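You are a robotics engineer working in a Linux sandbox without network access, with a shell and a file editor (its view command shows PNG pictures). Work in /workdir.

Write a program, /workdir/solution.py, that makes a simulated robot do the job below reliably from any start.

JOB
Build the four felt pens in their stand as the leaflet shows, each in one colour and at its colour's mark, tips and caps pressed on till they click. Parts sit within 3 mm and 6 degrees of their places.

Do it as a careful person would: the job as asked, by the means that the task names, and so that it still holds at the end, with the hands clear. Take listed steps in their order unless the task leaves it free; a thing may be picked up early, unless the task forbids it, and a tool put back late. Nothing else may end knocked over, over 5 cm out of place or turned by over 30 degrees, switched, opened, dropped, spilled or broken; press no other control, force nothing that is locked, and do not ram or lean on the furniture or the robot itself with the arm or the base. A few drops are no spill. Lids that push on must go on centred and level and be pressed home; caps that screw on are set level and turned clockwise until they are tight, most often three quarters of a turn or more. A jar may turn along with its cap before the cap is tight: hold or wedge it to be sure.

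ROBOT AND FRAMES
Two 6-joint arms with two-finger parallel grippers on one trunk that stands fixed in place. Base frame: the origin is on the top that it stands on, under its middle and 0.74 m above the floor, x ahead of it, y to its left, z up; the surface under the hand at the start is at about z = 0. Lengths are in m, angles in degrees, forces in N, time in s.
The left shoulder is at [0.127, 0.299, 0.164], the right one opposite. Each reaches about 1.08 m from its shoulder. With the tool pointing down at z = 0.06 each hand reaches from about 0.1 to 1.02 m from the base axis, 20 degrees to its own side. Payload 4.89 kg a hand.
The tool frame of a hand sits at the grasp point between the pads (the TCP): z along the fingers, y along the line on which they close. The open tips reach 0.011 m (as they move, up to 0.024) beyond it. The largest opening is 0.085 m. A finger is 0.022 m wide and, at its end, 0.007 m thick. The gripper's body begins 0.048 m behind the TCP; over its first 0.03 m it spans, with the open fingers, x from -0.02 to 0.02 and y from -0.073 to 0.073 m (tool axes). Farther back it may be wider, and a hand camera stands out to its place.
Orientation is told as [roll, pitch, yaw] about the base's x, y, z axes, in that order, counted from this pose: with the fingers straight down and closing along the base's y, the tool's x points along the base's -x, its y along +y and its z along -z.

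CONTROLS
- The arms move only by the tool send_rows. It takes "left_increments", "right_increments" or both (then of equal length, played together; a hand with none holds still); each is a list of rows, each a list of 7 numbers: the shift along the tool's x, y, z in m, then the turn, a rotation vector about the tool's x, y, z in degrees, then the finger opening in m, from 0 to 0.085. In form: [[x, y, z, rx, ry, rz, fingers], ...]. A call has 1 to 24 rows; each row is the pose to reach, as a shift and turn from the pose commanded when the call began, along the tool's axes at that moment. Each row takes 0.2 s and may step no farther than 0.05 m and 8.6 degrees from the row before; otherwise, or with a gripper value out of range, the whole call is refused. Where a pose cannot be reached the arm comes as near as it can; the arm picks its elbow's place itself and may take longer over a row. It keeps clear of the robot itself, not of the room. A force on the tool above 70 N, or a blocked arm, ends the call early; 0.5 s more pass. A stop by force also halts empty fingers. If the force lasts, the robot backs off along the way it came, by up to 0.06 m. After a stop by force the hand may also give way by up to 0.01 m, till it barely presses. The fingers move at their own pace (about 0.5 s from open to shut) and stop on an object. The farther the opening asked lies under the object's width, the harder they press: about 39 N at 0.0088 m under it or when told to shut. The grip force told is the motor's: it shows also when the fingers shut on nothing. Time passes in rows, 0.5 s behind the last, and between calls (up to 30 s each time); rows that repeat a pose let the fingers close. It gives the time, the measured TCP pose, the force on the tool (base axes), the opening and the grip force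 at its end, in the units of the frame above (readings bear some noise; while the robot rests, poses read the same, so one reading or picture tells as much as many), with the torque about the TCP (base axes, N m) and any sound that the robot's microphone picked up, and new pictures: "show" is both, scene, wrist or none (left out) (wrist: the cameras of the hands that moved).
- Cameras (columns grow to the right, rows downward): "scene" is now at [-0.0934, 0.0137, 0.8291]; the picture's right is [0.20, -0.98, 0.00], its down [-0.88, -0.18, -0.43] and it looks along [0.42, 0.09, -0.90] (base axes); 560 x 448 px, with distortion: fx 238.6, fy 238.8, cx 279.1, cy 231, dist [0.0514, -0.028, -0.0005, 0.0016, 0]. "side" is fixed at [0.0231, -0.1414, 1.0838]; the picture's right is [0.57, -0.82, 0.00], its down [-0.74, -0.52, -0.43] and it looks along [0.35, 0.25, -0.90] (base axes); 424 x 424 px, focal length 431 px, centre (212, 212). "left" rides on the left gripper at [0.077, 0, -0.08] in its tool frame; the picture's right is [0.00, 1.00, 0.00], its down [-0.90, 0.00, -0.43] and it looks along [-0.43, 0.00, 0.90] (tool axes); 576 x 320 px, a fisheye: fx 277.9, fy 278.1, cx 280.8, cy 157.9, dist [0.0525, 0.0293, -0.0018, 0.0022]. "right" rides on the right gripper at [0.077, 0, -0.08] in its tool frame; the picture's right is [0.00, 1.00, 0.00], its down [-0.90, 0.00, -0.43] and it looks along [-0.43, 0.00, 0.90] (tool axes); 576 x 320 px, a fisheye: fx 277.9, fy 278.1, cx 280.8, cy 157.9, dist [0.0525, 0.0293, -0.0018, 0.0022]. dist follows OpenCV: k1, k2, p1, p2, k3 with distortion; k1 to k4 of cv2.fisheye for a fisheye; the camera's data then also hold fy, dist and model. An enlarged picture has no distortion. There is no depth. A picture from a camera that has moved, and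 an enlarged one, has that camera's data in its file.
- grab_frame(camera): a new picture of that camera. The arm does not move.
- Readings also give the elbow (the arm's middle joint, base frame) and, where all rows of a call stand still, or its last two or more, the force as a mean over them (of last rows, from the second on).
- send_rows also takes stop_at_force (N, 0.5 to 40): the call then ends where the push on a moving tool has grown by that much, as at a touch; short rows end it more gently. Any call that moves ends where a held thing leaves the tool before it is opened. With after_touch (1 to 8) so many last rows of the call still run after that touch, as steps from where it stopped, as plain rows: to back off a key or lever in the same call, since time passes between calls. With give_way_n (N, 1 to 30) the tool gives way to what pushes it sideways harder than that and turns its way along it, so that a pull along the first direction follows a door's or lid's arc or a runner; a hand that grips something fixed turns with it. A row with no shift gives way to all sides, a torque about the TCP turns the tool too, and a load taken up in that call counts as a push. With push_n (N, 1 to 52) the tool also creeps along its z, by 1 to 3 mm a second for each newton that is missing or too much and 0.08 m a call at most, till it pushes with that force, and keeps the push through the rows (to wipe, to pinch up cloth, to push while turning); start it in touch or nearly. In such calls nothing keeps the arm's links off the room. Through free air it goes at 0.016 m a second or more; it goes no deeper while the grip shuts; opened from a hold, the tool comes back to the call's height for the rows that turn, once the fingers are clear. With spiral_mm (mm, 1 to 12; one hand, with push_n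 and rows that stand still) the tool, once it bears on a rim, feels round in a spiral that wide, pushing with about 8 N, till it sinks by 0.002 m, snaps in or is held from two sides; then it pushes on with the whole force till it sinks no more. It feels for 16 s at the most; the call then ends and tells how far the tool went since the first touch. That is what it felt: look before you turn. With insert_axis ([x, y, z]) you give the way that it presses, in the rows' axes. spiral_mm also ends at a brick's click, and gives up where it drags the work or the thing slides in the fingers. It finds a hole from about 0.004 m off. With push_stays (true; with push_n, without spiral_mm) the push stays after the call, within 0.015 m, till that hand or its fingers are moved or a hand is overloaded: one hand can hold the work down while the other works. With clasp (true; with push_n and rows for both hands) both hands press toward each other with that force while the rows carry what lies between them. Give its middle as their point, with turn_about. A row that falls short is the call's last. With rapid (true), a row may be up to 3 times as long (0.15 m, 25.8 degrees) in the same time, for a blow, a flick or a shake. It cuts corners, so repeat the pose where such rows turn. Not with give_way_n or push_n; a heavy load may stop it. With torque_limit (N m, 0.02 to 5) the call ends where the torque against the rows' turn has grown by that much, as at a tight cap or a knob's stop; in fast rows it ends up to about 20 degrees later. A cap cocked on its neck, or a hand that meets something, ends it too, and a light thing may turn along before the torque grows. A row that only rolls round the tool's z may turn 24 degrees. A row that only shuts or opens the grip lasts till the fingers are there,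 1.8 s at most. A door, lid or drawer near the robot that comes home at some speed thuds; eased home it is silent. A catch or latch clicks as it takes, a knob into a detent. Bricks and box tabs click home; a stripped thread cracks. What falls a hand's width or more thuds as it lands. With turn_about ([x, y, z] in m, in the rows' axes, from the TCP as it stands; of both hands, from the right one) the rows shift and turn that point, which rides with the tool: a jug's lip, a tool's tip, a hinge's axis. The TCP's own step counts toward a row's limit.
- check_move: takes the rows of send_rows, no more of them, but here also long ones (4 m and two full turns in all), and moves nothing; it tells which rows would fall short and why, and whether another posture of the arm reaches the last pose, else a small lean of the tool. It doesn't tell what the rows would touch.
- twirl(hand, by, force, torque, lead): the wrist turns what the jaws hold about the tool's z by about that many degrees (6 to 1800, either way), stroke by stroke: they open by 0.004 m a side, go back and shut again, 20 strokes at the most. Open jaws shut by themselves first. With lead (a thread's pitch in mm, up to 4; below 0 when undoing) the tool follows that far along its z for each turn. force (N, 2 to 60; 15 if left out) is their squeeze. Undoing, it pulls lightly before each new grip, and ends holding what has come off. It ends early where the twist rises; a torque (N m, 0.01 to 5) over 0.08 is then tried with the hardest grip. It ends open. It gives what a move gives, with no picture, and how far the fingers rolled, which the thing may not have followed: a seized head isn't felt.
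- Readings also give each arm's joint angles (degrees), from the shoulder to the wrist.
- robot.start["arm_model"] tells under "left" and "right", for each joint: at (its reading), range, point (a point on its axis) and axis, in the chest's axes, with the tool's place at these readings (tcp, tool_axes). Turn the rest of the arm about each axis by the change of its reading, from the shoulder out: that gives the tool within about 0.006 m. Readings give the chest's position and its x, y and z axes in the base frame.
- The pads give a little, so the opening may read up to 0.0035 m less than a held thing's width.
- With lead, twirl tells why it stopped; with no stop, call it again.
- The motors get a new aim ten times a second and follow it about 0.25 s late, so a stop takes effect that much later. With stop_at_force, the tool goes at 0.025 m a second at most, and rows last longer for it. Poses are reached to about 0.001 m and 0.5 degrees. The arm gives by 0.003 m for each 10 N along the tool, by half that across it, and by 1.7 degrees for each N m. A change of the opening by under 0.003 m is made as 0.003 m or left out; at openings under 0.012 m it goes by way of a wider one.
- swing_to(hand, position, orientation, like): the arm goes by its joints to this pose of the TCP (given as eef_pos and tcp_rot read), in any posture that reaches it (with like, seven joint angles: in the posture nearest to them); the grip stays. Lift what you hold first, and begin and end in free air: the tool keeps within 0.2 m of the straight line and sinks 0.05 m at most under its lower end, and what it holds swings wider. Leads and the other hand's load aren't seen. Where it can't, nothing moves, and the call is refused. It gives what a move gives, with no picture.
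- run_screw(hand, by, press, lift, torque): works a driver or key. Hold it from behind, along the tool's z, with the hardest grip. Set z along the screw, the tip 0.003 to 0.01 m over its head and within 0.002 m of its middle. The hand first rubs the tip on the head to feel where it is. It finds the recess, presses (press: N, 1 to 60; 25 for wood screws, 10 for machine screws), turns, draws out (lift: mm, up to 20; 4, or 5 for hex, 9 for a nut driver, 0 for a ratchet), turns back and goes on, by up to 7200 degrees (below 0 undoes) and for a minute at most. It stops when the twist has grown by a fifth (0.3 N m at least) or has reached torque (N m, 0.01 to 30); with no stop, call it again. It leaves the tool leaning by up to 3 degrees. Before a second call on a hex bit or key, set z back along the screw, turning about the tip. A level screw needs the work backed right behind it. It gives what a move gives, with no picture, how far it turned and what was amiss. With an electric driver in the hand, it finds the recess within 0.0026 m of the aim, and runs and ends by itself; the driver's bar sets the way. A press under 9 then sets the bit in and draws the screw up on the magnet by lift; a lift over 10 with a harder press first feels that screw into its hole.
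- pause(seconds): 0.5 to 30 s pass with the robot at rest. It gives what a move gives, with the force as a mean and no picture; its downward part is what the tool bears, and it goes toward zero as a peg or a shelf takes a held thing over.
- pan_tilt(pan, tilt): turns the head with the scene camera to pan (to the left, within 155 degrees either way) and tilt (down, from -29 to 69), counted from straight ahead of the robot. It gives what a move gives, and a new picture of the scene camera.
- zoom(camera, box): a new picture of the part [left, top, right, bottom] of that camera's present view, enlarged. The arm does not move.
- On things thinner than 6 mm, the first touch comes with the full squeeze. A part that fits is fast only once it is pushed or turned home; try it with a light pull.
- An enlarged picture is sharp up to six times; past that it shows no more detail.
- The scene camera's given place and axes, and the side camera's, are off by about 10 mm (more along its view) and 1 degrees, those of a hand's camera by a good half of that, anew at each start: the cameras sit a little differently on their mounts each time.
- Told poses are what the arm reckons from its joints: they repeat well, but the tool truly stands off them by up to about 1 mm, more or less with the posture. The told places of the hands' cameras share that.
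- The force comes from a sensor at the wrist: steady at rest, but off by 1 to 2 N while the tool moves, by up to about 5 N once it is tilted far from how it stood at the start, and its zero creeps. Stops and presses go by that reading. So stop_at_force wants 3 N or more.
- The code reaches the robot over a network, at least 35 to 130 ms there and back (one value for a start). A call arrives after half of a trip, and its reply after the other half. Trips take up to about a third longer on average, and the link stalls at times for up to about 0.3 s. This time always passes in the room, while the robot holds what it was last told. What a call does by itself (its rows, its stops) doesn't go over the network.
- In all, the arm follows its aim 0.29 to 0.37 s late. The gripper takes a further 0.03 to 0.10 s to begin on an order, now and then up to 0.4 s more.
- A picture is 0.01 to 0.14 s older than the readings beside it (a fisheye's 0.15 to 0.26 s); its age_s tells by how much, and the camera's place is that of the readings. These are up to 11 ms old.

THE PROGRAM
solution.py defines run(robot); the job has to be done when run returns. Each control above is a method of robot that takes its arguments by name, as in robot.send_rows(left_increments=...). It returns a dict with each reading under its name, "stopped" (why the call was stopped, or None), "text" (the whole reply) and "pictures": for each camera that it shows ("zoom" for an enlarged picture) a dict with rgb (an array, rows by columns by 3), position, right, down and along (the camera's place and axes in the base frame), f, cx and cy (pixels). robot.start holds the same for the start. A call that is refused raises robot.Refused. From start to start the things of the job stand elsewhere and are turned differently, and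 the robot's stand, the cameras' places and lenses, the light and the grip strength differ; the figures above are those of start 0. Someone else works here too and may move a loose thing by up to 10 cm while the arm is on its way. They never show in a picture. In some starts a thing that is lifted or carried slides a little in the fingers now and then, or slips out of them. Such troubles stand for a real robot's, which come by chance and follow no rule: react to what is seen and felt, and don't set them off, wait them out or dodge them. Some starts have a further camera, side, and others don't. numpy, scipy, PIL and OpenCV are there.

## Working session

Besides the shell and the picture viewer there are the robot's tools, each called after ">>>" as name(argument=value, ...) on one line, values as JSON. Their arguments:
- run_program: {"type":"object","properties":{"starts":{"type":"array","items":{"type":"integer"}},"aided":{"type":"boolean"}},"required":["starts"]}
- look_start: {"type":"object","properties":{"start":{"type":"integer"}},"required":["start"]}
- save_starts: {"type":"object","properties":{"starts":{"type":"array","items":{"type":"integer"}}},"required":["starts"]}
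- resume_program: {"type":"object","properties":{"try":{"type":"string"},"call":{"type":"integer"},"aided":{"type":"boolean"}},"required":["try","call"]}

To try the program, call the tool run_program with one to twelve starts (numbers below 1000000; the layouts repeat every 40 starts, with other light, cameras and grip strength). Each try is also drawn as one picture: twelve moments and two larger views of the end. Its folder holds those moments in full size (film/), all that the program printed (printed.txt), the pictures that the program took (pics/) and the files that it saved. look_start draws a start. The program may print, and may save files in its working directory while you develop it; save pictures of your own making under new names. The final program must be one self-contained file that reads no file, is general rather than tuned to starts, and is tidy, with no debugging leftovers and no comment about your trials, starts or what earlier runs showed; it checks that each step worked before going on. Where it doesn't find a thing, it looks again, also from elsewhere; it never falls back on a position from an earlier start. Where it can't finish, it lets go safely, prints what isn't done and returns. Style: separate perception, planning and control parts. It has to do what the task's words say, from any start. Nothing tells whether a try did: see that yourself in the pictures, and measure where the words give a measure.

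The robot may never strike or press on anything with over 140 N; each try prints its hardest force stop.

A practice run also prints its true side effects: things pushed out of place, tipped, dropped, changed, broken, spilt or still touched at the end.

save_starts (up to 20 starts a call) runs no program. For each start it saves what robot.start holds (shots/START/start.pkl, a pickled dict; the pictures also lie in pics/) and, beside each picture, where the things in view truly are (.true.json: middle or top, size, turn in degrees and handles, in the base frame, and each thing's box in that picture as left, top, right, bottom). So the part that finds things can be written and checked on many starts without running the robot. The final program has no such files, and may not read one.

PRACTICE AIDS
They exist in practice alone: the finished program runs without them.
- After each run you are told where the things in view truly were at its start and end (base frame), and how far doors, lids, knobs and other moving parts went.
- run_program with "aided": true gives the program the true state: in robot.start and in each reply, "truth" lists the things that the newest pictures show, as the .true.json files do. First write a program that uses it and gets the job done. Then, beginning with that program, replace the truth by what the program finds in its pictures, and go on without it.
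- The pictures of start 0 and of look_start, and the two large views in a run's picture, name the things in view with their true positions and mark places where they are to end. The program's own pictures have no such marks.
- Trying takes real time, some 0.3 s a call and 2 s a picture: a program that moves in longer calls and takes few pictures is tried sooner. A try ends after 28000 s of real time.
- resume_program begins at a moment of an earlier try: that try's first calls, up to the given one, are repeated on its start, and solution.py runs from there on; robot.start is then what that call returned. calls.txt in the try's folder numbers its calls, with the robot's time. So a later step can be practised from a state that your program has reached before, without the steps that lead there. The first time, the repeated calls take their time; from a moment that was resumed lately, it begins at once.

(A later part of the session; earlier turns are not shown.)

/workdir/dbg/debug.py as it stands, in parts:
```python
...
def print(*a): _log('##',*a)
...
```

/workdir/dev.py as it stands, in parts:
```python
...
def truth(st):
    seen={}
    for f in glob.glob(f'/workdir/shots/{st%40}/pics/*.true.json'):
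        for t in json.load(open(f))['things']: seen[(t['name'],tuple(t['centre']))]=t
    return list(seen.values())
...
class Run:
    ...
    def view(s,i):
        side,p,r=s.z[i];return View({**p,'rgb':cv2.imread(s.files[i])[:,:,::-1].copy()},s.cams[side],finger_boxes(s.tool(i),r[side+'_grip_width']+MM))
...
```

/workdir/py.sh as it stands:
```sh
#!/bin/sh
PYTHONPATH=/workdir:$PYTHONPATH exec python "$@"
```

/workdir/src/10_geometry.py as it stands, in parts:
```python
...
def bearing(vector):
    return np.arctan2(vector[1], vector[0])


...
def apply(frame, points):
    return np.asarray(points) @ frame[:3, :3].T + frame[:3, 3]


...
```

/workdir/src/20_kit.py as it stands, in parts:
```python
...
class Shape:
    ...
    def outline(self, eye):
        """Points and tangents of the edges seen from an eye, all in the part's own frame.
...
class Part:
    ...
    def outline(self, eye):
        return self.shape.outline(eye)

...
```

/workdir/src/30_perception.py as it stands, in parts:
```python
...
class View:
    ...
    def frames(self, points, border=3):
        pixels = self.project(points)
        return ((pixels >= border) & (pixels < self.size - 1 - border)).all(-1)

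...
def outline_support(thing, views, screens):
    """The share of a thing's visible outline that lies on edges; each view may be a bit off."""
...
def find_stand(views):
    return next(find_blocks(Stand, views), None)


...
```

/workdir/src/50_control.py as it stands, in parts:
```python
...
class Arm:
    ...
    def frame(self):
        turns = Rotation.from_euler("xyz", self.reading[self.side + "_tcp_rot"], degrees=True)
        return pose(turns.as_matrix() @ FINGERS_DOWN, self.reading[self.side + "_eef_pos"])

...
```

```bash
cd /workdir && cat src/60_job.py; cat dbg/debug.py; cat dev.py; cat build.sh ed.py lg.sh
```

```text
# ======================================================================================
# The job
# ======================================================================================

REST_HEIGHT = 0.3
SURVEY_HEIGHT = 0.39
TRIES_PER_PART = 9


class Job:
    """Builds the pens step by step; one arm works while the other rests at its side."""

    def __init__(self, robot):
        self.arms = [Arm(robot, side) for side in ("left", "right")]
        self.world = World()
        self.closed = set()  # the colours whose caps are pressed home
        self.stale = False  # whether things may have moved since the last survey

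    # ---------------------------------------------------------------- moving about

    def rest_pose(self, arm):
        return pose(FINGERS_DOWN, [arm.base[0] + 0.34, 1.05 * arm.base[1], REST_HEIGHT])

    def space(self, arm, but=None):
        other, = (each for each in self.arms if each is not arm)
        resting = Posture.holding(other.base, self.rest_pose(other))
        return Space(arm.base, self.world.solids(but) + resting.solids)

    def rest(self, arm):
        """Takes an arm up over everything and out to its own side."""
        goal = self.rest_pose(arm)
        if np.abs(arm.aim - goal).max() > 0.02:
            high = shifted(arm.aim, (REST_HEIGHT - arm.aim[2, 3]) * UP)
            if not arm.follow(straight(arm.aim, high) + sweep(arm.base, high, goal)):
                arm.travel(self.space(arm), [goal])

    def travel(self, arm, goals, opening=None):
        for other in self.arms:
            if other is not arm:
                self.rest(other)
        return arm.travel(self.space(arm), goals, opening)

    def reach(self, arm, goals, opening=None):
        number = self.travel(arm, goals, opening)
        if number is None:
            raise Setback("the hand cannot get there")
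        return number

    def view(self, arm, target, offset, radius):
        """A picture of a ball about the target, from about this offset."""
        self.reach(arm, viewpoints(arm.base, arm.aim, target, offset))
        return arm.look(around(target, radius))

    def nearest_arms(self, point):
        return sorted(self.arms, key=lambda arm: norm(arm.base - point))

    # ---------------------------------------------------------------- finding things

    def scan(self, arm, spots):
        """Pictures from high above of these spots, given for the left side of the table."""
        views = []
        for x, y in spots:
            spot = np.array([x, np.sign(arm.base[1]) * y, 0])
            eye = np.array([np.clip(x, 0.3, 0.45), spot[1], SURVEY_HEIGHT])
            goal = camera_pose(eye, 0, np.arctan2(x - eye[0], SURVEY_HEIGHT))
            if self.travel(arm, [goal], None if arm.load else WIDE_OPEN) is not None:
                views.append(arm.look(spot + 0.21 * heading(YAWS[::6])))
        return views

    def scan_table(self, wide):
        spots = [(0.32, y) for y in (0.48, 0.32, 0.16, 0)]
        if wide:
            spots += [(0.12, y) for y in (0, 0.17, 0.34, 0.58)] + [(0.32, 0.64)]
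            spots += [(0.54, y) for y in (0.6, 0.42, 0.24)]
        return spots

    def prepare(self):
        """Looks the table over and calibrates each hand's camera on the stand."""
        world, scans = self.world, {}
        for arm in sorted(self.arms, key=lambda each: -abs(each.aim[1, 3])):
            self.rest(arm)
        for wide in (False, True):
            for arm in self.arms:
                views = self.scan(arm, self.scan_table(wide))
                arm.camera.set_balance(views)
                scans[arm] = [view.renewed() for view in views]
            self.find_furniture(scans)
            if world.stand:
                break
        else:
            raise Setback("the stand is nowhere to be seen")
        for arm in reversed(self.arms):
            self.calibrate(arm)
        self.take_stock({arm: [view.renewed() for view in scans[arm]] for arm in self.arms})

    def calibrate(self, arm):
        for _ in range(3):
            views = [arm.look(self.world.stand.middle + 0.125 * heading(YAWS))
                     for goal in calibration_poses(self.world.stand)
                     if self.travel(arm, [goal]) is not None]
            if calibrate(arm.camera, views):
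                return
            self.find_furniture({each: self.scan(each, self.scan_table(False)) for each in self.arms})
        raise Setback(f"the {arm.side} hand's camera could not be calibrated")

    def find_furniture(self, scans):
        world = self.world
        views = [view for each in scans.values() for view in each]
        world.leaflet = find_leaflet(views) or world.leaflet
        world.stand = find_block(Stand, views)
        known = [world.stand] if world.stand else []
        world.rack, world.board = find_holders(scans.values(), known)

    def take_stock(self, scans):
        """Notes where the blocks and all parts that are still needed are."""
        world = self.world
        last_stand = world.stand
        self.find_furniture(scans)
        if not world.stand:
            world.stand = last_stand
            raise Setback("the stand is nowhere to be seen")
        world.holes = world.holes or read_marks(world.stand, sum(scans.values(), []))
        world.loose = {}
        self.note_parts([found for views in scans.values() for found in self.search(views)])
        if world.board:
            world.board = face_board(world.board, sum(scans.values(), []), world.loose.values())
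        self.stale = False

    def wanted(self):
        held = [(arm.load.shape, arm.load.colour) for arm in self.arms if arm.load]
        return [(shape, colour) for shape in STEPS for colour in COLOURS
                if shape not in self.world.built[colour] and (shape, colour) not in held]

    def search(self, views):
        world = self.world
        known = world.pens() + world.stand.prints + (world.leaflet.solids if world.leaflet else [])
        shapes = [shape for shape in STEPS if any(shape is each for each, _ in self.wanted())]
        return find_parts(shapes, views, world.blocks, known)

    def note_parts(self, sightings):
        for part, _ in sorted(sightings, key=lambda sighting: -sighting[1]):
            if ((part.shape, part.colour) in self.wanted()
                    and not any(part.overlaps(other) for other in self.world.loose.values())):
                self.world.loose.setdefault((part.shape, part.colour), part)

    def survey(self, wide=False):
        self.take_stock({arm: self.scan(arm, self.scan_table(wide)) for arm in self.arms})

    def inspect(self, arm, part):
        """Looks at a part and its neighbours from two sides and close by."""
        world, radius = self.world, 0.04 + part.shape.length / 1.4
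        aside = 0.075 * heading(bearing(part.axis) + 55 * DEG)
        offsets = sorted((0.21 * UP + aside, 0.21 * UP - aside),
                         key=lambda offset: norm(part.middle + offset - arm.aim[:3, 3]))
        views = [self.view(arm, part.middle, offset, radius) for offset in offsets]
        for name in ("stand", "rack", "board"):
            block = getattr(world, name)
            if block and block.solids[0].distance(part.middle) < 0.04:
                block, support = fit_outline(block, views, (1, 1, 0.5, 0.05, 0.05, 0.5), 3 * MM)
                if support < 0.3:
                    raise Setback(f"the {name} has moved")
                setattr(world, name, block)
        sightings = [(each, trust) for each, trust in self.search(views)
                     if norm(each.middle - part.middle) < radius]
        key = part.shape, part.colour
        near = {k: world.loose.pop(k) for k, each in list(world.loose.items())
                if norm(each.middle - part.middle) < radius + 0.02}
        self.note_parts(sightings)
        self.note_parts([(each, 0) for k, each in near.items() if k != key])
        if key not in world.loose:
            raise Setback(f"the {part} is not where it was")
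        return world.loose[key]

    # ---------------------------------------------------------------- taking parts

    def fetch(self, shape, colour):
        """Takes a part so that it can be fitted, or else moves it to where that is possible."""
        world, key = self.world, (shape, colour)
        if key not in world.loose:
            self.survey(wide=True)
        if key not in world.loose:
            raise Setback(f"the {colour} {shape.name} is nowhere to be seen")
        part = world.loose[key]
        arms = self.nearest_arms(part.middle)
        if not part.upright:
            part = self.inspect(arms[0], part)
        for arm in arms:
            if self.pick(arm, part, direct_grasps(part, world.seated(*key), self.space(arm, key),
                                                  self.space(arm, colour))):
                return
            if self.pick(arm, part, free_grasps(self.space(arm, key), [
                    *side_grasps(part, to_fit=False), *end_grasps(part)])):
                return self.lay_down(arm)
        if not any(self.roll(arm, part) for arm in arms if not part.upright):
            raise Setback(f"there is no room to take the {part}")

    def confirm(self, arm, part):
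        """Looks past the fingers at a part; returns how far it is from where it was thought."""
        view = arm.look(around(part.middle, 0.6 * part.shape.length + 0.01))
        seen, trust = refine_part(part, [view], self.world.blocks)
        height = part.shape.grip[0]
        shift = (seen.at(height) - part.at(height)) * [1, 1, part.upright]
        if trust < LEAST_TRUST or seen.colour != part.colour or norm(shift) > 3.5 * MM:
            raise Setback(f"the {part} is not where it was")
        return shift

    def pick(self, arm, part, grasps):
        """Takes a part with the first grasp that the arm can get to; tells whether there is one."""
        for grasp in itertools.islice(grasps, 8):
            if self.travel(arm, [shifted(grasp.frame, grasp.lift * UP)], grasp.opening) is not None:
                break
        else:
            return False
        goal = shifted(grasp.frame, self.confirm(arm, part))
        arrived = (arm.feel(shifted(goal, (grasp.lift - 0.6 * HOVER) * UP), pace=6 * MM)
                   and arm.feel(goal, pace=4 * MM))
        if not arrived:
            if arm.frame[2, 3] - goal[2, 3] > 2 * MM:
                raise Setback(f"the fingers met something on their way to the {part}")
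            arm.follow([shifted(arm.aim, MM * UP)])
        arm.set_fingers(0)
        del self.world.loose[part.shape, part.colour]
        if abs(arm.width - grasp.width) > 3.5 * MM:
            arm.set_fingers(grasp.opening)
            raise Setback(f"the fingers did not close on the {part}")
        arm.load = moved(grasp.held, inverse(arm.frame) @ goal)
        arm.rise(max(grasp.lift, part.shape.sunk + 0.025))
        return True

    def lay_down(self, arm):
        """Lays the held part on a free spot of the table."""
        for frame in itertools.islice(layings(self.space(arm), arm.load, arm.aim), 12):
            if self.travel(arm, [shifted(frame, 0.012 * UP)]) is not None:
                break
        else:
            raise Setback(f"there is no room to lay down the {arm.load}")
        arm.feel(frame, pace=2 * MM)
        part = moved(arm.load, frame)
        self.let_go(arm, laying_opening(arm.load))
        self.world.loose[part.shape, part.colour] = part

    def let_go(self, arm, opening, height=0.05):
        arm.set_fingers(opening)
        arm.load = None
        arm.rise(height)

    def roll(self, arm, part):
        """Rolls a part away from what it lies against; tells whether there is room for that."""
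        strokes = rolls(self.space(arm, (part.shape, part.colour)), part)
        number = self.travel(arm, [shifted(frame, HOVER * UP) for frame, _ in strokes], 0.03)
        if number is None:
            return False
        frame, stroke = strokes[number]
        frame = shifted(frame, self.confirm(arm, part))
        arm.set_fingers(0)
        arm.feel(shifted(frame, 4 * MM * UP), pace=5 * MM) and arm.feel(
            shifted(frame, -4 * MM * UP), 3, 1.2 * MM)
        if abs(arm.frame[2, 3] - frame[2, 3]) > 2.5 * MM:
            raise Setback(f"the fingertips did not land on the {part}")
        arm.follow([shifted(arm.aim, -1.5 * MM * UP)])
        arm.feel(shifted(arm.aim, stroke), BUMP_FORCE)
        arm.rise(0.04)
        self.world.loose[part.shape, part.colour] = moved(part, pose(np.eye(3), stroke / 2))
        return True

    # ---------------------------------------------------------------- fitting parts

    def find_seat(self, view, shape, colour, screens=()):
        """Where exactly a part has to go, from a close view of its place."""
        world = self.world
        stand, support = fit_outline(world.stand, [view], (2, 2, 1, 0.1, 0.1, 1), 3 * MM,
                                     [*screens, *world.pens()])
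        if support > 0.5:
            world.stand = stand
        seat = world.seated(shape, colour)
        if shape is not BARREL:
            pen, support = fit_outline(world.seated(TIPPED if shape is CAP else BARREL, colour),
                                       [view], (0.6, 0.6, 0.3, 0.5, 0.5, 1), 2 * MM,
                                       [*screens, *world.pens(colour), *world.stand.solids])
            rim = pen.at(shape.seat + entry_depth(shape))
            seat = replace(seat, frame=pose(np.eye(3), rim - entry_depth(shape) * UP))
        if support < 0.4:
            raise Setback("the stand has moved")
        return seat

    def line_up(self, arm):
        """Looks at the held part over its place; returns the tool frame that seats it, and it."""
        shape, colour = arm.load.shape, arm.load.colour
        rim = self.world.seated(shape, colour).at(entry_depth(shape))
        part = moved(arm.load, arm.aim)
        view = arm.look(np.vstack([around(rim, 0.05), around(part.top, 0.012)]))
        self.check_grip(arm)
        part, trust = fit_held(moved(arm.load, arm.aim), view, arm.aim)
        if trust < 0.35:
            raise Setback(f"the {part} has shifted in the fingers")
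        arm.load = moved(part, inverse(arm.aim))
        seat = self.find_seat(view, shape, colour, part.solids)
        upright = turned(arm.aim, swing(part.axis, UP), part.at(0))
        return shifted(upright, seat.at(0) - part.at(0)), seat

    def check_grip(self, arm):
        if arm.load and arm.width < 1.3 * arm.load.shape.radius:
            part, arm.load = arm.load, None
            raise Setback(f"the {part} slipped out of the fingers")

    def fit(self, arm):
        """Puts the held part into its place in the pen, and lets go of it."""
        shape, colour = arm.load.shape, arm.load.colour
        depth = entry_depth(shape)
        frames = fittings(self.space(arm, colour), arm.load, self.world.seated(shape, colour))
        if self.travel(arm, [shifted(frame, (depth + HOVER) * UP) for frame in frames]) is None:
            return self.lay_down(arm)
        for nudge in ([0, 0], [1.3, 0], [-1.3, 0], [0, 1.3], [0, -1.3], [2.6, 0], [-2.6, 0]):
            home, seat = self.line_up(arm)
            home = shifted(home, np.c_[np.cross(home[:3, 1], UP), home[:3, 1]] @ nudge * MM)
            if self.insert(arm, home, seat):
                self.world.built[colour].append(shape)
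                return self.let_go(arm, release_opening(shape), 0.055)
            self.check_grip(arm)
            arm.rise(home[2, 3] + depth + HOVER - arm.aim[2, 3])
        self.lay_down(arm)

    def insert(self, arm, home, seat):
        """Goes down to the frame that seats the held part; tells whether the part went in."""
        shape = seat.shape
        depth = entry_depth(shape)
        if not arm.feel(shifted(home, (depth + 3 * MM) * UP), pace=6 * MM):
            return False
        arm.settle()
        arm.follow([shifted(home, (depth + 2 * MM) * UP)] * 2)
        if shape is TIP:
            return arm.press(home[2, 3] - 1.5 * MM)
        if arm.feel(shifted(home, (depth - 5 * MM) * UP), pace=1.6 * MM):
            arm.feel(shifted(home, (finger_stop(home, shape, seat) + 0.5 * MM) * UP), 5, 5 * MM)
        self.check_grip(arm)
        entered = depth - (arm.frame[2, 3] - home[2, 3])
        return entered > (depth - 9 * MM if shape is CAP else 6 * MM)

    def press_cap(self, arm, colour):
        """Presses a cap home with the shut fingertips; tells whether it clicked."""
        cap = self.world.seated(CAP, colour)
        frames = upright_grips(self.space(arm, colour), cap.top, YAWS, 0)
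        frame = frames[self.reach(arm, [shifted(each, HOVER * UP) for each in frames], 0)]
        arm.feel(shifted(frame, -2 * MM * UP), pace=2 * MM)
        clicked = "snap" in arm.reading["text"] or arm.press(frame[2, 3] - 3 * MM)
        arm.rise(0.04)
        return clicked

    def turn_clip(self, arm, colour):
        """Turns a pen till its clip points along the stand, as on the leaflet."""
        world = self.world
        for _ in range(4):
            cap = world.seated(CAP, colour)
            view = self.view(arm, cap.top, 0.16 * UP, 0.045)
            world.stand, _ = fit_outline(world.stand, [view], (2, 2, 1, 0.1, 0.1, 1), 3 * MM,
                                         world.pens())
            cap, trust = refine_part(world.seated(CAP, colour), [view], [])
            clip = find_clip(cap, view)
            if trust < LEAST_TRUST or clip is None:
                raise Setback(f"the {colour} cap is not on its pen")
            twist = wrap(bearing(world.stand.frame[:3, 0]) - clip)
            if abs(twist) < 3 * DEG:
                return
            frames = upright_grips(self.space(arm, colour), cap.at(30 * MM), [clip, clip + np.pi],
                                   0.03, twist)
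            frame = frames[self.reach(arm, [shifted(each, 0.032 * UP) for each in frames], 0.03)]
            if arm.feel(frame, pace=6 * MM):
                arm.set_fingers(2 * CAP.radius - 3 * MM)
                arm.follow(straight(arm.aim, turned(arm.aim, turn(twist * UP), arm.aim[:3, 3])))
            self.let_go(arm, 0.03, 0.04)

    # ---------------------------------------------------------------- the whole job

    def recover(self):
        """After a setback: lifts the hands clear and marks what is known as doubtful."""
        self.stale = True
        for arm in self.arms:
            arm.settle()
            if arm.aim[2, 3] < 0.22:
                arm.follow(straight(arm.aim, shifted(arm.aim, 0.07 * UP), 0.012))
            if arm.load and arm.width < 1.3 * arm.load.shape.radius:
                arm.load = None

    def attempt(self, step, *arguments):
        """Does a step and tells whether it worked; after a setback it gets the hands clear."""
        try:
            step(*arguments)
        except Setback as setback:
            print(f"Looking again, since {setback}.")
            self.recover()
            return False
        return True

    def close(self, colour):
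        """Turns a cap that is on its pen the right way round, and presses it home."""
        arm = self.nearest_arms(self.world.seated(CAP, colour).middle - 0.15 * np.eye(3)[1])[0]
        self.turn_clip(arm, colour)
        if not self.press_cap(arm, colour):
            raise Setback(f"the {colour} cap did not click")
        self.turn_clip(arm, colour)
        self.closed.add(colour)

    def advance(self, shape, colour):
        """Does the next thing that brings a part nearer to its place."""
        if self.stale:
            self.survey()
        if shape not in self.world.built[colour] and not any(arm.load for arm in self.arms):
            self.fetch(shape, colour)
        for arm in self.arms:
            if arm.load:
                self.fit(arm)
        if CAP in self.world.built[colour]:
            self.close(colour)

    def is_done(self, shape, colour):
        return colour in self.closed if shape is CAP else shape in self.world.built[colour]

    def build(self):
        for step, shape in enumerate(STEPS):
            tries = {colour: 0 for colour in COLOURS if len(self.world.built[colour]) == step}
            while tries:
                held = [arm.load.colour for arm in self.arms if arm.load]
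                colour = held[0] if held else min(tries, key=lambda each: tries[each] // 3)
                self.attempt(self.advance, shape, colour)
                tries[colour] += 1
                if self.is_done(shape, colour) or tries[colour] == TRIES_PER_PART:
                    self.empty_hands()
                    del tries[colour]

    def empty_hands(self):
        for arm in self.arms:
            if arm.load and not any(self.attempt(self.lay_down, arm) for _ in range(3) if arm.load):
                arm.set_fingers(WIDE_OPEN)
                arm.load = None

    def finish(self):
        for arm in self.arms:
            self.attempt(self.rest, arm)
        missing = [f"{colour} {shape.name}" for shape in STEPS for colour in COLOURS
                   if not self.is_done(shape, colour)]
        print("Not fitted: " + ", ".join(missing) + "." if missing else "All four pens are built.")


def run(robot):
    job = Job(robot)
    if any(job.attempt(job.prepare) for _ in range(3)):
        job.build()
    job.finish()




# ---- DEBUG (not part of the final program)
import pickle as _pk, traceback as _tb, time as _time, builtins as _bi
_LOG=[];_REC=[];_T=[0.0];_NZ=[0];_JOB=[None]
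def _f(v,k=1e3,n=1): return '['+' '.join(f'{x*k:.{n}f}' for x in np.ravel(v))+']'
def _log(*a): _LOG.append(f'{_T[0]:.0f}s c{len(_REC)} z{_NZ[0]-1} '+' '.join(map(str,a)))
def print(*a): _log('##',*a)
def _p(p): return f'{p} {_f(p.middle)} yaw {bearing(p.axis)/DEG:.0f} pitch {np.arcsin(np.clip(p.axis[2],-1,1))/DEG:.1f}'
class _Robot:
    def __init__(s,r): s.r=r;s.start=r.start;s.Refused=r.Refused
    def __getattr__(s,name):
        def f(**kw):
            try: rep=getattr(s.r,name)(**kw)
            except s.Refused as e:
                _REC.append((name,kw,str(e)));_log('REFUSED',name,e);raise
            _REC.append((name,kw,{**rep,'pictures':{k:{a:b for a,b in v.items() if a!='rgb'} for k,v in rep['pictures'].items()}}))
            _T[0]=rep.get('t',_T[0]);_NZ[0]+=name=='zoom'
            if name=='check_move' and 'short' in rep['text']: _log('  check:',rep['text'][:150])
            if rep['stopped']: _log('  stop:',rep['stopped'][:110])
            if 'out of reach' in rep['text']: _log('  OUT OF REACH')
            if 'heard' in rep: _log('  heard:',rep['heard'])
            return rep
        return f
def _wrap(owner,name,after=None,before=None):
    get=(lambda n:owner[n]) if isinstance(owner,dict) else (lambda n:getattr(owner,n))
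    try: old=get(name)
    except (KeyError,AttributeError): return
    def new(*a,**k):
        if before: before(*a,**k)
        r=old(*a,**k)
        if after: after(r,*a,**k)
        return r
    owner.__setitem__(name,new) if isinstance(owner,dict) else setattr(owner,name,new)
_G=globals();_LAST={}
_wrap(_G,'fit_outline',lambda r,t,*a,**k:_LAST.__setitem__(type(t).__name__,(r[1],r[0].middle-t.middle,r[0])))
_wrap(_G,'refine_part',lambda r,t,v,*a,**k:_LAST.__setitem__('refine',r))
_wrap(_G,'calibrate',lambda r,c,v:_log('calib',len(v),r and _f(r.middle),_f(c.correction[:3,3]),_f(turn_vector(c.correction[:3,:3]),1/DEG,2)))
_wrap(_G,'find_parts',lambda r,*a,**k:_log('  seen',' '.join(f'{p.colour[:3]}-{p.shape.name[:3]}:{t:.2f}' for p,t in r)))
_wrap(_G,'fit_held',lambda r,p,v,t:_log('  held',f'{r[1]:.2f}','foot',_f((r[0].at(0)-p.at(0))@t[:3,:3]),'tilt',_f(np.cross(p.axis,r[0].axis)@t[:3,:3],1/DEG)))
_wrap(_G,'find_clip',lambda r,c,v:_log('  clip',r and round(wrap(r-bearing(_JOB[0].world.stand.frame[:3,0]))/DEG,1),_p(c),f"{_LAST['refine'][1]:.2f}"))
def _stock(r,j,s):
    w=j.world;_log('stock',*[f'{type(b).__name__} {_f(b.frame[:3,3])} {bearing(b.frame[:3,0])/DEG:.1f}' for b in (*w.blocks,w.leaflet) if b],'missing',[f'{c} {s.name}' for s,c in j.wanted() if (s,c) not in w.loose])
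_wrap(Job,'take_stock',_stock)
_wrap(Job,'inspect',lambda r,j,a,p:_log('inspect',_p(r),'moved',_f(r.middle-p.middle)))
_wrap(Job,'confirm',lambda r,j,a,p:_log('  confirm',a.side,p,_f(r),f"{_LAST['refine'][1]:.2f}",'tilt',round(np.arccos(min(1,-a.aim[2,2]))/DEG),'open',_f(a.opening)))
_wrap(Job,'pick',lambda r,j,a,p,g:_log('pick',r,a.side,p,'w',_f(a.width),a.load and _f(a.load.at(0))+_f(a.load.axis,1,2)))
_wrap(Job,'lay_down',lambda r,j,a:_log('laid',_f(a.aim[:3,3])))
_wrap(Job,'roll',lambda r,j,a,p:_log('roll',r,p))
_wrap(Job,'find_seat',lambda r,j,v,s,c,*a:_log('  seat',_f(r.at(0)),'stand',f"{_LAST['Stand'][0]:.2f}",_f(_LAST['Stand'][1]),*(() if s is BARREL else ('pen',f"{_LAST['Part'][0]:.2f}",_f(_LAST['Part'][1])))))
_wrap(Job,'insert',lambda r,j,a,h,s:_log('insert',r,s,'off',_f((a.frame-h)[:3,3]),'F',_f(a.force,1)))
def _press(r,a,floor):
    R=[x[2] for x in _REC[_LAST['n']:] if x[0]=='send_rows']
    _log('  press',r,' '.join(f"{(x[a.side+'_eef_pos'][2]-floor)*1e3:.1f}/{x[a.side+'_force'][2]:.0f}" for x in R))
_wrap(Arm,'press',_press,lambda *a:_LAST.__setitem__('n',len(_REC)))
_wrap(Job,'recover',None,lambda j,*a:_log('  last fits',{k:round(v[0],2) for k,v in _LAST.items() if k not in('n','refine')},'refine' in _LAST and _p(_LAST['refine'][0])+f" {_LAST['refine'][1]:.2f}"))
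_wrap(Job,'__init__',lambda r,j,rb:_JOB.__setitem__(0,j))
_run=run
def run(robot):
    t0=_time.process_time()
    try: _run(_Robot(robot))
    except Exception: _log('## CRASH',_tb.format_exc()[-700:])
    if type(robot).__name__!='Replay':
        open('log.txt','w').write('\n'.join(_LOG)+'\n');_pk.dump((robot.start,_REC),open('rec.pkl','wb'))
        L=[l.replace('## ','').replace('Looking again, since ','') for l in _LOG if '##' in l]
        _bi.print(' | '.join(L[:5]+L[5:][-1:]),f'({len(L)-1} setbacks, cpu {_time.process_time()-t0:.0f})')
import glob,json,pickle,sys,time,types
import numpy as np,cv2
S=types.ModuleType('S');sys.modules['S']=S
for f in sorted(glob.glob('/workdir/src/*.py')): exec(compile(open(f).read(),f,'exec'),S.__dict__)
globals().update({k:v for k,v in S.__dict__.items() if not k.startswith('__')})
np.set_printoptions(precision=1,suppress=True,linewidth=170)
def pic(f):
    p=json.load(open(f.replace('.png','.json')));p['rgb']=cv2.imread(f)[:,:,::-1].copy();return p
def zooms(run): return sorted(glob.glob(f'/workdir/runs/{run}/pics/*zoom.png'),key=lambda f:int(f.split('/')[-1].split('_')[0]))
def truth(st):
    seen={}
    for f in glob.glob(f'/workdir/shots/{st%40}/pics/*.true.json'):
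        for t in json.load(open(f))['things']: seen[(t['name'],tuple(t['centre']))]=t
    return list(seen.values())
def draw(view,things,out=None,scale=1,screens=()):
    im=cv2.resize(np.clip(view.raw[...,::-1],0,255).astype(np.uint8),None,fx=scale,fy=scale,interpolation=cv2.INTER_CUBIC)
    for t in things:
        if t is None: continue
        p,_=t.outline(local(t.frame,view.eye));p=apply(t.frame,p);p=p[view.sees(p,screens)]
        for u in (view.project(p)+.5)*scale-.5: cv2.circle(im,(int(round(u[0])),int(round(u[1]))),0,(255,0,255),-1)
    if out: cv2.imwrite(out,im)
    return im
import re
class Run:
    "views of a logged run under its calibration"
    def __init__(s,name):
        s.name=name;s.start,s.rec=pickle.load(open(f'/workdir/runs/{name}/rec.pkl','rb'));s.files=zooms(name)
        s.cams={k:HandCamera(s.start['pictures'][k]) for k in('left','right')};s.z=[];last={}
        for n,kw,r in s.rec:
            if isinstance(r,str): continue
            if n=='zoom': s.z.append((kw['camera'],r['pictures']['zoom'],last))
            elif 't' in r: last=r
        L=[l for l in open(f'/workdir/runs/{name}/log.txt') if ' calib ' in l and 'None' not in l]
        for l in L:
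            side=s.z[int(l.split()[2][1:])][0]
            _,t,r=[np.array(x.split(),float) for x in re.findall(r'\[(.*?)\]',l)];s.cams[side].correction=pose(turn(r*DEG),t*MM)
        for k,c in s.cams.items(): c.set_balance([s.view(i) for i in range(8) if s.z[i][0]==k])
    def tool(s,i):
        side,p,r=s.z[i];return pose(Rotation.from_euler('xyz',r[side+'_tcp_rot'],degrees=True).as_matrix()@FINGERS_DOWN,r[side+'_eef_pos'])
    def view(s,i):
        side,p,r=s.z[i];return View({**p,'rgb':cv2.imread(s.files[i])[:,:,::-1].copy()},s.cams[side],finger_boxes(s.tool(i),r[side+'_grip_width']+MM))
def sheet(ims,out='/workdir/pics/m.png',cols=3,w=512):
    ims=[cv2.resize(i,(w,int(w*i.shape[0]/i.shape[1])),interpolation=cv2.INTER_AREA) for i in ims];h=max(i.shape[0] for i in ims)
    ims=[np.pad(i,((0,h-i.shape[0]),(0,0),(0,0))) for i in ims];ims+=[ims[0]*0]*(-len(ims)%cols)
    cv2.imwrite(out,np.vstack([np.hstack(ims[k:k+cols]) for k in range(0,len(ims),cols)]))
#!/bin/sh
# build.sh [final]: joins src/*.py (plus the debug hooks unless "final") into solution.py
cd /workdir
if [ "$1" = final ]; then cat src/*.py > solution.py; else cat src/*.py dbg/debug.py $1 > solution.py; fi
python -c "import ast;ast.parse(open('solution.py').read())" && python solution.py && wc -l solution.py
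def sub(f,a,b):
    import glob
    f=glob.glob(f'/workdir/src/{f}*.py')[0] if f[0].isdigit() else f
    s=open(f).read(); assert s.count(a)==1,(f,a,s.count(a)); open(f,'w').write(s.replace(a,b))
def block(f,start,end,new):
    "replaces from the text `start` up to (not including) the text `end`"
    import glob
    f=glob.glob(f'/workdir/src/{f}*.py')[0] if f[0].isdigit() else f
    s=open(f).read(); assert s.count(start)==1,(f,start,s.count(start)); i=s.index(start); j=s.index(end,i+1) if end else len(s)
    open(f,'w').write(s[:i]+new+s[j:])
#!/bin/sh
# lg.sh RUN FROM TO [WIDTH]: log lines between two sim times
awk -v a=$2 -v b=$3 '{t=$1+0} t>=a && t<=b' /workdir/runs/$1/log.txt | grep -v 'heard: snap' | sed 's/stopped in row \([0-9]*\) (\(.\)[a-z]* hand): the force on the tool changed.*/row \1 \2 touch/; s/ Rack .*missing/ missing/' | cut -c1-${4:-170}
```

View /workdir/start0/pics/000_scene.png

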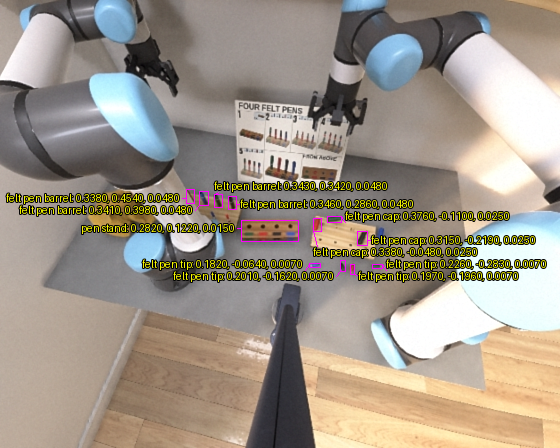

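```bash
cd /workdir && cat exp/t14.py exp/mini.py exp/z.py exp/rec.py; ls runs exp; nproc
```

```text
from dev import *
ims=[]
for run,z0 in (('014_start0',0),('014_start2',0),('014_start12',0),('014_start5',0)):
    R=Run(run);V=[R.view(i) for i in range(z0,z0+8)];t0=time.time()
    stand=find_stand(V);rack,board=find_holders(V,stand)
    print(run,*[(type(b).__name__,b.frame[:3,3]*1e3,round(outline_support(b,V[:4] if b is rack else V[4:],()),2)) for b in (stand,rack,board)],round(time.time()-t0,1))
    for c in R.cams.values(): c.keep=c.correction;c.correction=np.eye(4)
    U=[v.renewed() for v in V];s=find_stand(U);print('   uncalibrated',s and outline_support(s,U[:4],()),[b and b.frame[:3,3]*1e3 for b in find_holders(U,stand)])
    T=truth(int(run.split('start')[1]));lf=find_leaflet(V)
    for W in (V[:4],V[4:]):
        out=[]
        for p,t in find_parts(STEPS,W,[stand,rack,board],stand.prints+lf.solids):
            d=min(norm(p.middle-x['centre']) for x in T if p.shape.name in x['name'])
            ok=d<.004 or str(p)=='blue cap'
            out.append(f"{'' if ok else '!'}{p.colour[:3]}-{p.shape.name[:3]}:{t:.2f}")
            if not ok and t>.52:
                v=min(W,key=lambda v:norm(v.eye-p.middle));im=np.pad(draw(v,[p],scale=2),((120,120),(120,120),(0,0)));c=(v.project(p.middle)*2).astype(int)
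                im=im[c[1]:c[1]+240,c[0]:c[0]+240].copy();cv2.putText(im,out[-1],(2,14),0,.5,(0,0,255));ims.append(im)
        print('  ',*out)
sheet(ims[:18],cols=6,w=240)
import numpy as np
from scipy.spatial.transform import Rotation as Ro
FD=np.diag([-1.,1,-1])
class H:
    def __init__(s,robot,side): s.r=robot;s.side=side;s.last=robot.start
    def R(s): return Ro.from_euler('xyz',s.last[s.side+'_tcp_rot'],degrees=True).as_matrix()@FD
    def go(s,*rows,**k):
        "rows: (dx,dy,dz in base mm, opening mm)"
        s.last=s.r.send_rows(**{s.side+'_increments':[[*map(float,np.array(w[:3])@s.R()*1e-3),0,0,0,w[3]*1e-3] for w in rows]},**k)
        return s.say()
    def say(s):
        l=s.last;return f"{l[s.side+'_eef_pos'][2]*1e3:.1f}/{l[s.side+'_force'][2]:.0f}/w{l[s.side+'_grip_width']*1e3:.1f}"+(' HEARD '+str(l['heard']) if 'heard' in l else '')+(' STOP '+l['stopped'][20:90] if l['stopped'] else '')
    def zoom(s,box=(200,110,360,270)): s.r.pause(seconds=.5);s.r.zoom(camera=s.side,box=list(box))
from dev import *
ims=[]
for a in sys.argv[1:]:
    if '_' in a: R=Run(a)
    else: ims.append(draw(R.view(int(a)),[]))
sheet(ims,cols=min(3,len(ims)) if len(ims)!=4 else 2,w=448)
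import pickle,sys
st,rec=pickle.load(open(f'/workdir/runs/{sys.argv[1]}/rec.pkl','rb'))
a,b=int(sys.argv[2]),int(sys.argv[3])
for i,(n,kw,r) in enumerate(rec,1):
    if a<=i<=b:
        print(i,n,{k:(len(v),[round(x,4) for x in v[-1]]) if 'increments' in k else v for k,v in kw.items()})
        print('    ',(r if isinstance(r,str) else r['text'].replace('\n',' | '))[:int(sys.argv[4]) if len(sys.argv)>4 else 900])
exp:
base.py
cal
cal0.json
cal1.py
chk.py
e1.py
e2.py
e3.py
e4.py
e5.py
e6.py
e7.py
e8.py
mini.py
prof.py
rec.py
t1.py
t10.py
t11.py
t12.py
t13.py
t14.py
t2.py
t3.py
t3.sh
t4.py
t5.py
t6.py
t7.py
t8.py
t9.py
z.py

runs:
002_start0
003_start0
004_start0
005_start0
006_start0
007_start0
008_start0
009_start1
009_start10
009_start11
009_start12
009_start14
009_start15
009_start17
009_start2
009_start4
009_start5
009_start6
009_start7
010_start0
010_start1
010_start2
011_start0
011_start12
011_start2
012_start12
012_start2
013_start0
013_start12
013_start2
014_start0
014_start12
014_start2
014_start5
015_start0
016_start0
017_start0
2
```

```bash
cd /workdir && grep -h calib runs/014_*/log.txt; cat > exp/t15.py <<'E'
from dev import *
for run in ('014_start0','014_start2','014_start12','014_start5'):
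    R=Run(run)
    L=[l for l in open(f'/workdir/runs/{run}/log.txt') if ' calib ' in l]
    for l in L:
        z=int(l.split()[2][1:]);n=int(l.split()[4]);side=R.z[z][0]
        V=[R.view(i) for i in range(z-n+1,z+1)]+[R.view(i) for i in range(8) if R.z[i][0]==side]
        print(run,side,[t['centre'] for t in truth(int(run.split('start')[1])) if 'stand' in t['name']])
        for v in V:
            s=find_stand([v])
            print('   ',v.eye*1e3,s and (s.middle*1e3,round(bearing(s.frame[:3,0])/DEG,2),round(outline_support(s,[v],()),2),round(v.frames(apply(s.frame,s.outline(UP)[0])).mean(),2)))
E
./py.sh exp/t15.py 2>&1 | sed 's/array//g; s/np.float64//g'
```

```text
75s c60 z13 calib 6 [282.3 122.3 29.7] [-3.0 -5.0 1.9] [-0.26 -0.03 0.51]
114s c87 z19 calib 6 [283.3 122.8 29.6] [0.5 -4.0 0.2] [0.35 -0.00 -0.02]
75s c60 z13 calib 6 [241.8 90.4 29.7] [-6.0 -0.9 -0.9] [-0.04 0.20 -0.04]
114s c87 z19 calib 6 [241.6 89.9 29.9] [-2.6 0.9 -8.4] [-0.81 -0.10 -0.19]
55s c47 z10 calib 3 [336.9 179.0 27.3] [1.8 -0.7 17.1] [0.13 -0.59 0.95]
88s c70 z15 calib 5 [336.6 178.4 29.8] [-5.0 1.8 -3.8] [0.01 0.22 -0.17]
78s c60 z13 calib 6 [293.5 42.1 30.0] [3.8 3.8 -5.0] [0.37 -0.09 -0.51]
118s c86 z19 calib 6 [292.4 41.9 29.6] [0.8 4.1 -7.6] [0.42 -0.14 -0.24]
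014_start0 right [[0.282, 0.122, 0.015]]
    [285.9 229.7 356.2] (([282.3, 122.3,  29.6]), (-77.33), 1.0, (1.0))
    [284.2   9.7 357.3] (([282.3, 122.3,  29.6]), (-77.38), 1.0, (1.0))
    [397.  119.  307.2] (([282.4, 121.9,  29.9]), (-77.34), 0.95, (1.0))
    [152.5 119.  259.1] (([282.3, 122.4,  29.8]), (-77.34), 1.0, (1.0))
    [206.4 120.4 324.7] (([282.3, 122.3,  29.6]), (-77.35), 0.95, (1.0))
    [201.6 122.  325. ] (([282.3, 122.3,  29.6]), (-77.36), 0.95, (1.0))
    [ 315.9 -482.7  386.7] None
    [ 315.9 -323.4  386.7] None
    [ 316.5 -163.7  386.5] None
    [315.7  -4.  387. ] (([282.3, 122.5,  30.2]), (-77.37), 1.0, (0.84))
014_start0 left [[0.282, 0.122, 0.015]]
    [285.2 232.4 358.1] (([283.2, 122.8,  29.5]), (-77.29), 0.99, (1.0))
    [286.4  12.9 359.2] (([283.3, 122.8,  29.2]), (-77.3), 1.0, (1.0))
    [398.2 123.7 307.9] (([283.1, 122.7,  29.4]), (-77.26), 0.96, (1.0))
    [152.6 121.1 261.9] (([283.1, 122.7,  29.9]), (-77.27), 1.0, (1.0))
    [203.3 122.3 326.9] (([283. , 122.8,  30.2]), (-77.26), 0.95, (1.0))
    [205.4 123.3 327.3] (([283.3, 122.9,  29.7]), (-77.25), 0.95, (1.0))
    [316.8 480.7 388.5] None
    [316.8 320.5 388.1] (([283.2, 122.8,  29.5]), (-77.24), 0.99, (0.5))
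    [317.6 160.  388.6] (([283.2, 122.9,  29.6]), (-77.29), 1.0, (1.0))
    [316.6   0.5 388.6] (([283.2, 122.7,  29.3]), (-77.29), 1.0, (0.86))
014_start2 right [[0.337, 0.179, 0.015]]
    [338.8  74.2 338.6] (([336.9, 179.2,  26.8]), (8.54), 1.0, (1.0))
    [212.  183.3 246.8] (([336.8, 178.9,  27.7]), (8.46), 0.95, (1.0))
    [254.9 174.3 308.1] (([337.1, 179. ,  27. ]), (8.51), 0.99, (1.0))
    [ 323.9 -478.4  373.2] None
    [ 322.9 -318.7  371.7] None
    [ 322.9 -159.2  372.3] None
    [323.8   2.  373.3] (([338.1, 178.6,  26.8]), (8.56), 1.0, (0.89))
014_start2 left [[0.337, 0.179, 0.015]]
    [336.1 285.8 360.3] (([336.7, 178. ,  29.4]), (9.36), 0.97, (1.0))
    [336.1  66.4 360.6] (([336.8, 178.8,  29.1]), (9.3), 0.99, (1.0))
    [199.3 177.7 263.7] (([336.8, 178.3,  29.6]), (9.32), 1.0, (1.0))
    [256.3 183.  328.2] (([336.7, 178.4,  29.1]), (9.31), 0.98, (1.0))
    [246.9 176.9 328.7] (([336.7, 178.5,  29.3]), (9.32), 0.99, (1.0))
    [320.6 474.4 394.1] None
    [319.8 314.5 393.6] (([336.5, 178.3,  29.4]), (9.37), 1.0, (1.0))
    [320.4 154.3 393.8] (([336.6, 178.4,  29.1]), (9.31), 1.0, (1.0))
    [321.   -4.8 394.5] (([336.7, 179. ,  29.7]), (9.27), 1.0, (0.91))
014_start12 right [[0.242, 0.091, 0.015]]
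    [235.9 197.7 351.4] (([241.8,  90.3,  29.6]), (-153.85), 1.0, (1.0))
    [236.8 -22.1 353. ] (([241.9,  90.4,  29.6]), (-153.88), 1.0, (1.0))
    [348.4  88.  301.5] (([241.8,  90.7,  29.8]), (-153.89), 0.95, (1.0))
    [100.6  86.9 255.8] (([241.7,  90.2,  30. ]), (-153.88), 0.94, (1.0))
    [158.   93.3 320.2] (([241.8,  90.5,  29.4]), (-153.84), 1.0, (1.0))
    [147.3  90.7 321.5] (([242. ,  90.4,  29.5]), (-153.88), 1.0, (1.0))
    [ 318.4 -486.4  390.4] None
    [ 319.4 -326.1  390.2] None
    [ 319.  -166.6  390.4] None
    [320.   -6.  390.9] (([241.9,  90.7,  29.7]), (-153.87), 1.0, (1.0))
014_start12 left [[0.242, 0.091, 0.015]]
    [235.7 200.6 360.3] (([241.5,  89.8,  29.7]), (-153.89), 1.0, (1.0))
    [235.5 -19.2 360. ] (([241.6,  89.8,  30.3]), (-153.91), 1.0, (1.0))
    [352.1  89.2 308.1] (([241.7,  89.8,  30.1]), (-153.95), 0.96, (1.0))
    [ 97.7  92.  262.4] (([241.8,  90. ,  29.8]), (-153.85), 0.94, (1.0))
    [154.7  93.  328.1] (([241.7,  89.9,  29.3]), (-153.86), 1.0, (1.0))
    [149.7  91.1 329.4] (([241.6,  89.9,  29.8]), (-153.9), 1.0, (1.0))
    [318.7 476.9 398.5] None
    [319.  316.4 397.8] None
    [319.7 156.8 398.6] (([241.3,  90.3,  29.9]), (-153.88), 1.0, (1.0))
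    [319.   -3.  397.6] (([241.7,  90.3,  29.8]), (-153.89), 1.0, (1.0))
014_start5 right [[0.293, 0.042, 0.015]]
    [294.7 156.5 356.9] (([293.5,  42.2,  30. ]), (15.45), 0.96, (1.0))
    [294.9 -63.1 357.2] (([293.4,  42.5,  29.4]), (15.45), 1.0, (1.0))
    [408.7  46.4 303.9] (([293.3,  42.3,  29.7]), (15.45), 0.92, (1.0))
    [156.7  45.6 262.2] (([293.3,  42.1,  30.2]), (15.38), 0.99, (1.0))
    [205.6  48.6 325. ] (([293.6,  42.1,  30. ]), (15.43), 0.96, (1.0))
    [212.3  39.8 325.8] (([293.6,  42.1,  29.7]), (15.44), 0.98, (1.0))
    [ 321.8 -476.4  395.4] None
    [ 322.4 -316.5  395.2] None
    [ 321.3 -155.4  394.6] (([293.5,  42.3,  29.9]), (15.42), 1.0, (0.74))
    [322.6   3.3 395.4] (([293.4,  42.5,  29.4]), (15.42), 1.0, (1.0))
014_start5 left [[0.293, 0.042, 0.015]]
    [294.  153.  359.6] (([292.5,  41.5,  29.2]), (15.35), 0.96, (1.0))
    [293.2 -66.9 359.1] (([292.4,  42.4,  28.6]), (15.33), 1.0, (1.0))
    [409.1  43.1 305.8] (([292.3,  41.9,  29.2]), (15.37), 0.94, (1.0))
    [154.5  44.3 263.8] (([292.4,  41.7,  29.8]), (15.3), 0.97, (1.0))
    [207.   45.4 328. ] (([292.4,  41.7,  29.3]), (15.34), 0.98, (1.0))
    [208.4  39.2 328.6] (([292.3,  41.9,  28.9]), (15.34), 0.98, (1.0))
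    [321.  480.2 398.3] None
    [321.3 321.3 397.8] None
    [321.  159.8 398.1] (([292.1,  41.3,  29.3]), (15.34), 1.0, (1.0))
    [321.5   1.4 397.8] (([292.2,  42.1,  28.8]), (15.33), 0.99, (1.0))
```

```bash
cd /workdir && cat > solution.py <<'E'
def run(robot):
    robot.pan_tilt(pan=-105, tilt=42)
E
```

```text
(no output)
```

>>> run_program(starts=[1,4,9])

```text
start 1: the program ran to its end; ended at 2 s after 1 calls; force stops 0; side effects: none; picture: runs/018_start1/film.png
truly, at the start (base frame, m): pen stand middle [0.296, -0.016, 0.015], turned 143.0 degrees; felt pen barrel middle [0.333, 0.233, 0.048], turned -102.0 degrees; ink core middle [0.282, 0.302, 0.039], turned -102.0 degrees; felt pen barrel middle [0.356, 0.343, 0.048], turned -102.0 degrees; ink core middle [0.258, 0.192, 0.039], turned -102.0 degrees; felt pen barrel middle [0.321, 0.179, 0.048], turned -102.0 degrees; ink core middle [0.294, 0.356, 0.039], turned -102.0 degrees; felt pen barrel middle [0.344, 0.288, 0.048], turned -102.0 degrees; ink core middle [0.27, 0.247, 0.039], turned -102.0 degrees; felt pen tip middle [0.208, -0.327, 0.007], turned 123.0 degrees; felt pen cap middle [0.345, -0.207, 0.025], turned 69.0 degrees; felt pen tip middle [0.283, -0.283, 0.027], turned -90.0 degrees; felt pen cap middle [0.335, -0.15, 0.025], turned -76.0 degrees; felt pen tip middle [0.187, -0.231, 0.007], turned 65.0 degrees; felt pen cap middle [0.368, -0.26, 0.025], turned 163.0 degrees; felt pen tip middle [0.283, -0.171, 0.027], turned -90.0 degrees
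truly, at the end (base frame, m): pen stand middle [0.296, -0.016, 0.015], turned 143.0 degrees; felt pen barrel middle [0.333, 0.233, 0.048], turned -102.0 degrees; ink core middle [0.282, 0.302, 0.039], turned -102.0 degrees; felt pen barrel middle [0.356, 0.343, 0.048], turned -102.0 degrees; ink core middle [0.258, 0.192, 0.039], turned -102.0 degrees; felt pen barrel middle [0.321, 0.179, 0.048], turned -102.0 degrees; ink core middle [0.294, 0.356, 0.039], turned -102.0 degrees; felt pen barrel middle [0.344, 0.288, 0.048], turned -102.0 degrees; ink core middle [0.27, 0.247, 0.039], turned -102.0 degrees; felt pen tip middle [0.208, -0.327, 0.007], turned 123.0 degrees; felt pen cap middle [0.345, -0.207, 0.025], turned 69.0 degrees; felt pen tip middle [0.283, -0.283, 0.027], turned -90.0 degrees; felt pen cap middle [0.335, -0.15, 0.025], turned -76.0 degrees; felt pen tip middle [0.187, -0.231, 0.007], turned 65.0 degrees; felt pen cap middle [0.368, -0.26, 0.025], turned 163.0 degrees; felt pen tip middle [0.283, -0.171, 0.027], turned -90.0 degrees

start 4: the program ran to its end; ended at 2 s after 1 calls; force stops 0; side effects: none; picture: runs/018_start4/film.png
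truly, at the start (base frame, m): pen stand middle [0.213, 0.003, 0.015], turned 18.0 degrees; felt pen barrel middle [0.28, 0.301, 0.048], turned -100.0 degrees; ink core middle [0.227, 0.367, 0.039], turned -100.0 degrees; felt pen barrel middle [0.3, 0.411, 0.048], turned -100.0 degrees; ink core middle [0.207, 0.257, 0.039], turned -100.0 degrees; felt pen barrel middle [0.27, 0.246, 0.048], turned -100.0 degrees; ink core middle [0.237, 0.422, 0.039], turned -100.0 degrees; felt pen barrel middle [0.29, 0.356, 0.048], turned -100.0 degrees; ink core middle [0.217, 0.312, 0.039], turned -100.0 degrees; felt pen tip middle [0.233, -0.289, 0.027], turned -90.0 degrees; felt pen cap middle [0.319, -0.178, 0.025], turned 134.0 degrees; felt pen tip middle [0.233, -0.233, 0.027], turned -90.0 degrees; felt pen cap middle [0.36, -0.087, 0.008], turned 94.0 degrees; felt pen tip middle [0.233, -0.177, 0.027], turned -90.0 degrees; felt pen cap middle [0.377, -0.262, 0.008], turned -10.0 degrees; felt pen tip middle [0.186, -0.149, 0.007], turned -105.0 degrees
truly, at the end (base frame, m): pen stand middle [0.213, 0.003, 0.015], turned 18.0 degrees; felt pen barrel middle [0.28, 0.301, 0.048], turned -100.0 degrees; ink core middle [0.227, 0.367, 0.039], turned -100.0 degrees; felt pen barrel middle [0.3, 0.411, 0.048], turned -100.0 degrees; ink core middle [0.207, 0.257, 0.039], turned -100.0 degrees; felt pen barrel middle [0.27, 0.246, 0.048], turned -100.0 degrees; ink core middle [0.237, 0.422, 0.039], turned -100.0 degrees; felt pen barrel middle [0.29, 0.356, 0.048], turned -100.0 degrees; ink core middle [0.217, 0.312, 0.039], turned -100.0 degrees; felt pen tip middle [0.233, -0.289, 0.027], turned -90.0 degrees; felt pen cap middle [0.319, -0.178, 0.025],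 turned 134.0 degrees; felt pen tip middle [0.233, -0.233, 0.027], turned -90.0 degrees; felt pen cap middle [0.36, -0.087, 0.008], turned 94.0 degrees; felt pen tip middle [0.233, -0.177, 0.027], turned -90.0 degrees; felt pen cap middle [0.377, -0.262, 0.008], turned -10.0 degrees; felt pen tip middle [0.186, -0.149, 0.007], turned -105.0 degrees

start 9: the program ran to its end; ended at 2 s after 1 calls; force stops 0; side effects: none; picture: runs/018_start9/film.png
truly, at the start (base frame, m): pen stand middle [0.272, 0.118, 0.015], turned -82.0 degrees; felt pen barrel middle [0.324, 0.339, 0.048], turned -89.0 degrees; ink core middle [0.259, 0.394, 0.039], turned -89.0 degrees; felt pen barrel middle [0.322, 0.451, 0.048], turned -89.0 degrees; ink core middle [0.262, 0.282, 0.039], turned -89.0 degrees; felt pen barrel middle [0.326, 0.283, 0.048], turned -89.0 degrees; ink core middle [0.258, 0.45, 0.039], turned -89.0 degrees; felt pen barrel middle [0.323, 0.395, 0.048], turned -89.0 degrees; ink core middle [0.26, 0.338, 0.039], turned -89.0 degrees; felt pen tip middle [0.213, -0.239, 0.007], turned 67.0 degrees; felt pen cap middle [0.348, -0.127, 0.041], turned 0.0 degrees; felt pen tip middle [0.208, -0.173, 0.007], turned -174.0 degrees; felt pen cap middle [0.404, -0.031, 0.008], turned 29.0 degrees; felt pen tip middle [0.228, -0.134, 0.007], turned -2.0 degrees; felt pen cap middle [0.334, -0.207, 0.025], turned -152.0 degrees; felt pen tip middle [0.23, -0.085, 0.007], turned -57.0 degrees
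truly, at the end (base frame, m): pen stand middle [0.272, 0.118, 0.015], turned -82.0 degrees; felt pen barrel middle [0.324, 0.339, 0.048], turned -89.0 degrees; ink core middle [0.259, 0.394, 0.039], turned -89.0 degrees; felt pen barrel middle [0.322, 0.451, 0.048], turned -89.0 degrees; ink core middle [0.262, 0.282, 0.039], turned -89.0 degrees; felt pen barrel middle [0.326, 0.283, 0.048], turned -89.0 degrees; ink core middle [0.258, 0.45, 0.039], turned -89.0 degrees; felt pen barrel middle [0.323, 0.395, 0.048], turned -89.0 degrees; ink core middle [0.26, 0.338, 0.039], turned -89.0 degrees; felt pen tip middle [0.213, -0.239, 0.007], turned 67.0 degrees; felt pen cap middle [0.348, -0.127, 0.041], turned 0.0 degrees; felt pen tip middle [0.208, -0.173, 0.007], turned -174.0 degrees; felt pen cap middle [0.404, -0.031, 0.008], turned 29.0 degrees; felt pen tip middle [0.228, -0.134, 0.007], turned -2.0 degrees; felt pen cap middle [0.334, -0.207, 0.025], turned -152.0 degrees; felt pen tip middle [0.23, -0.085, 0.007], turned -57.0 degrees
```

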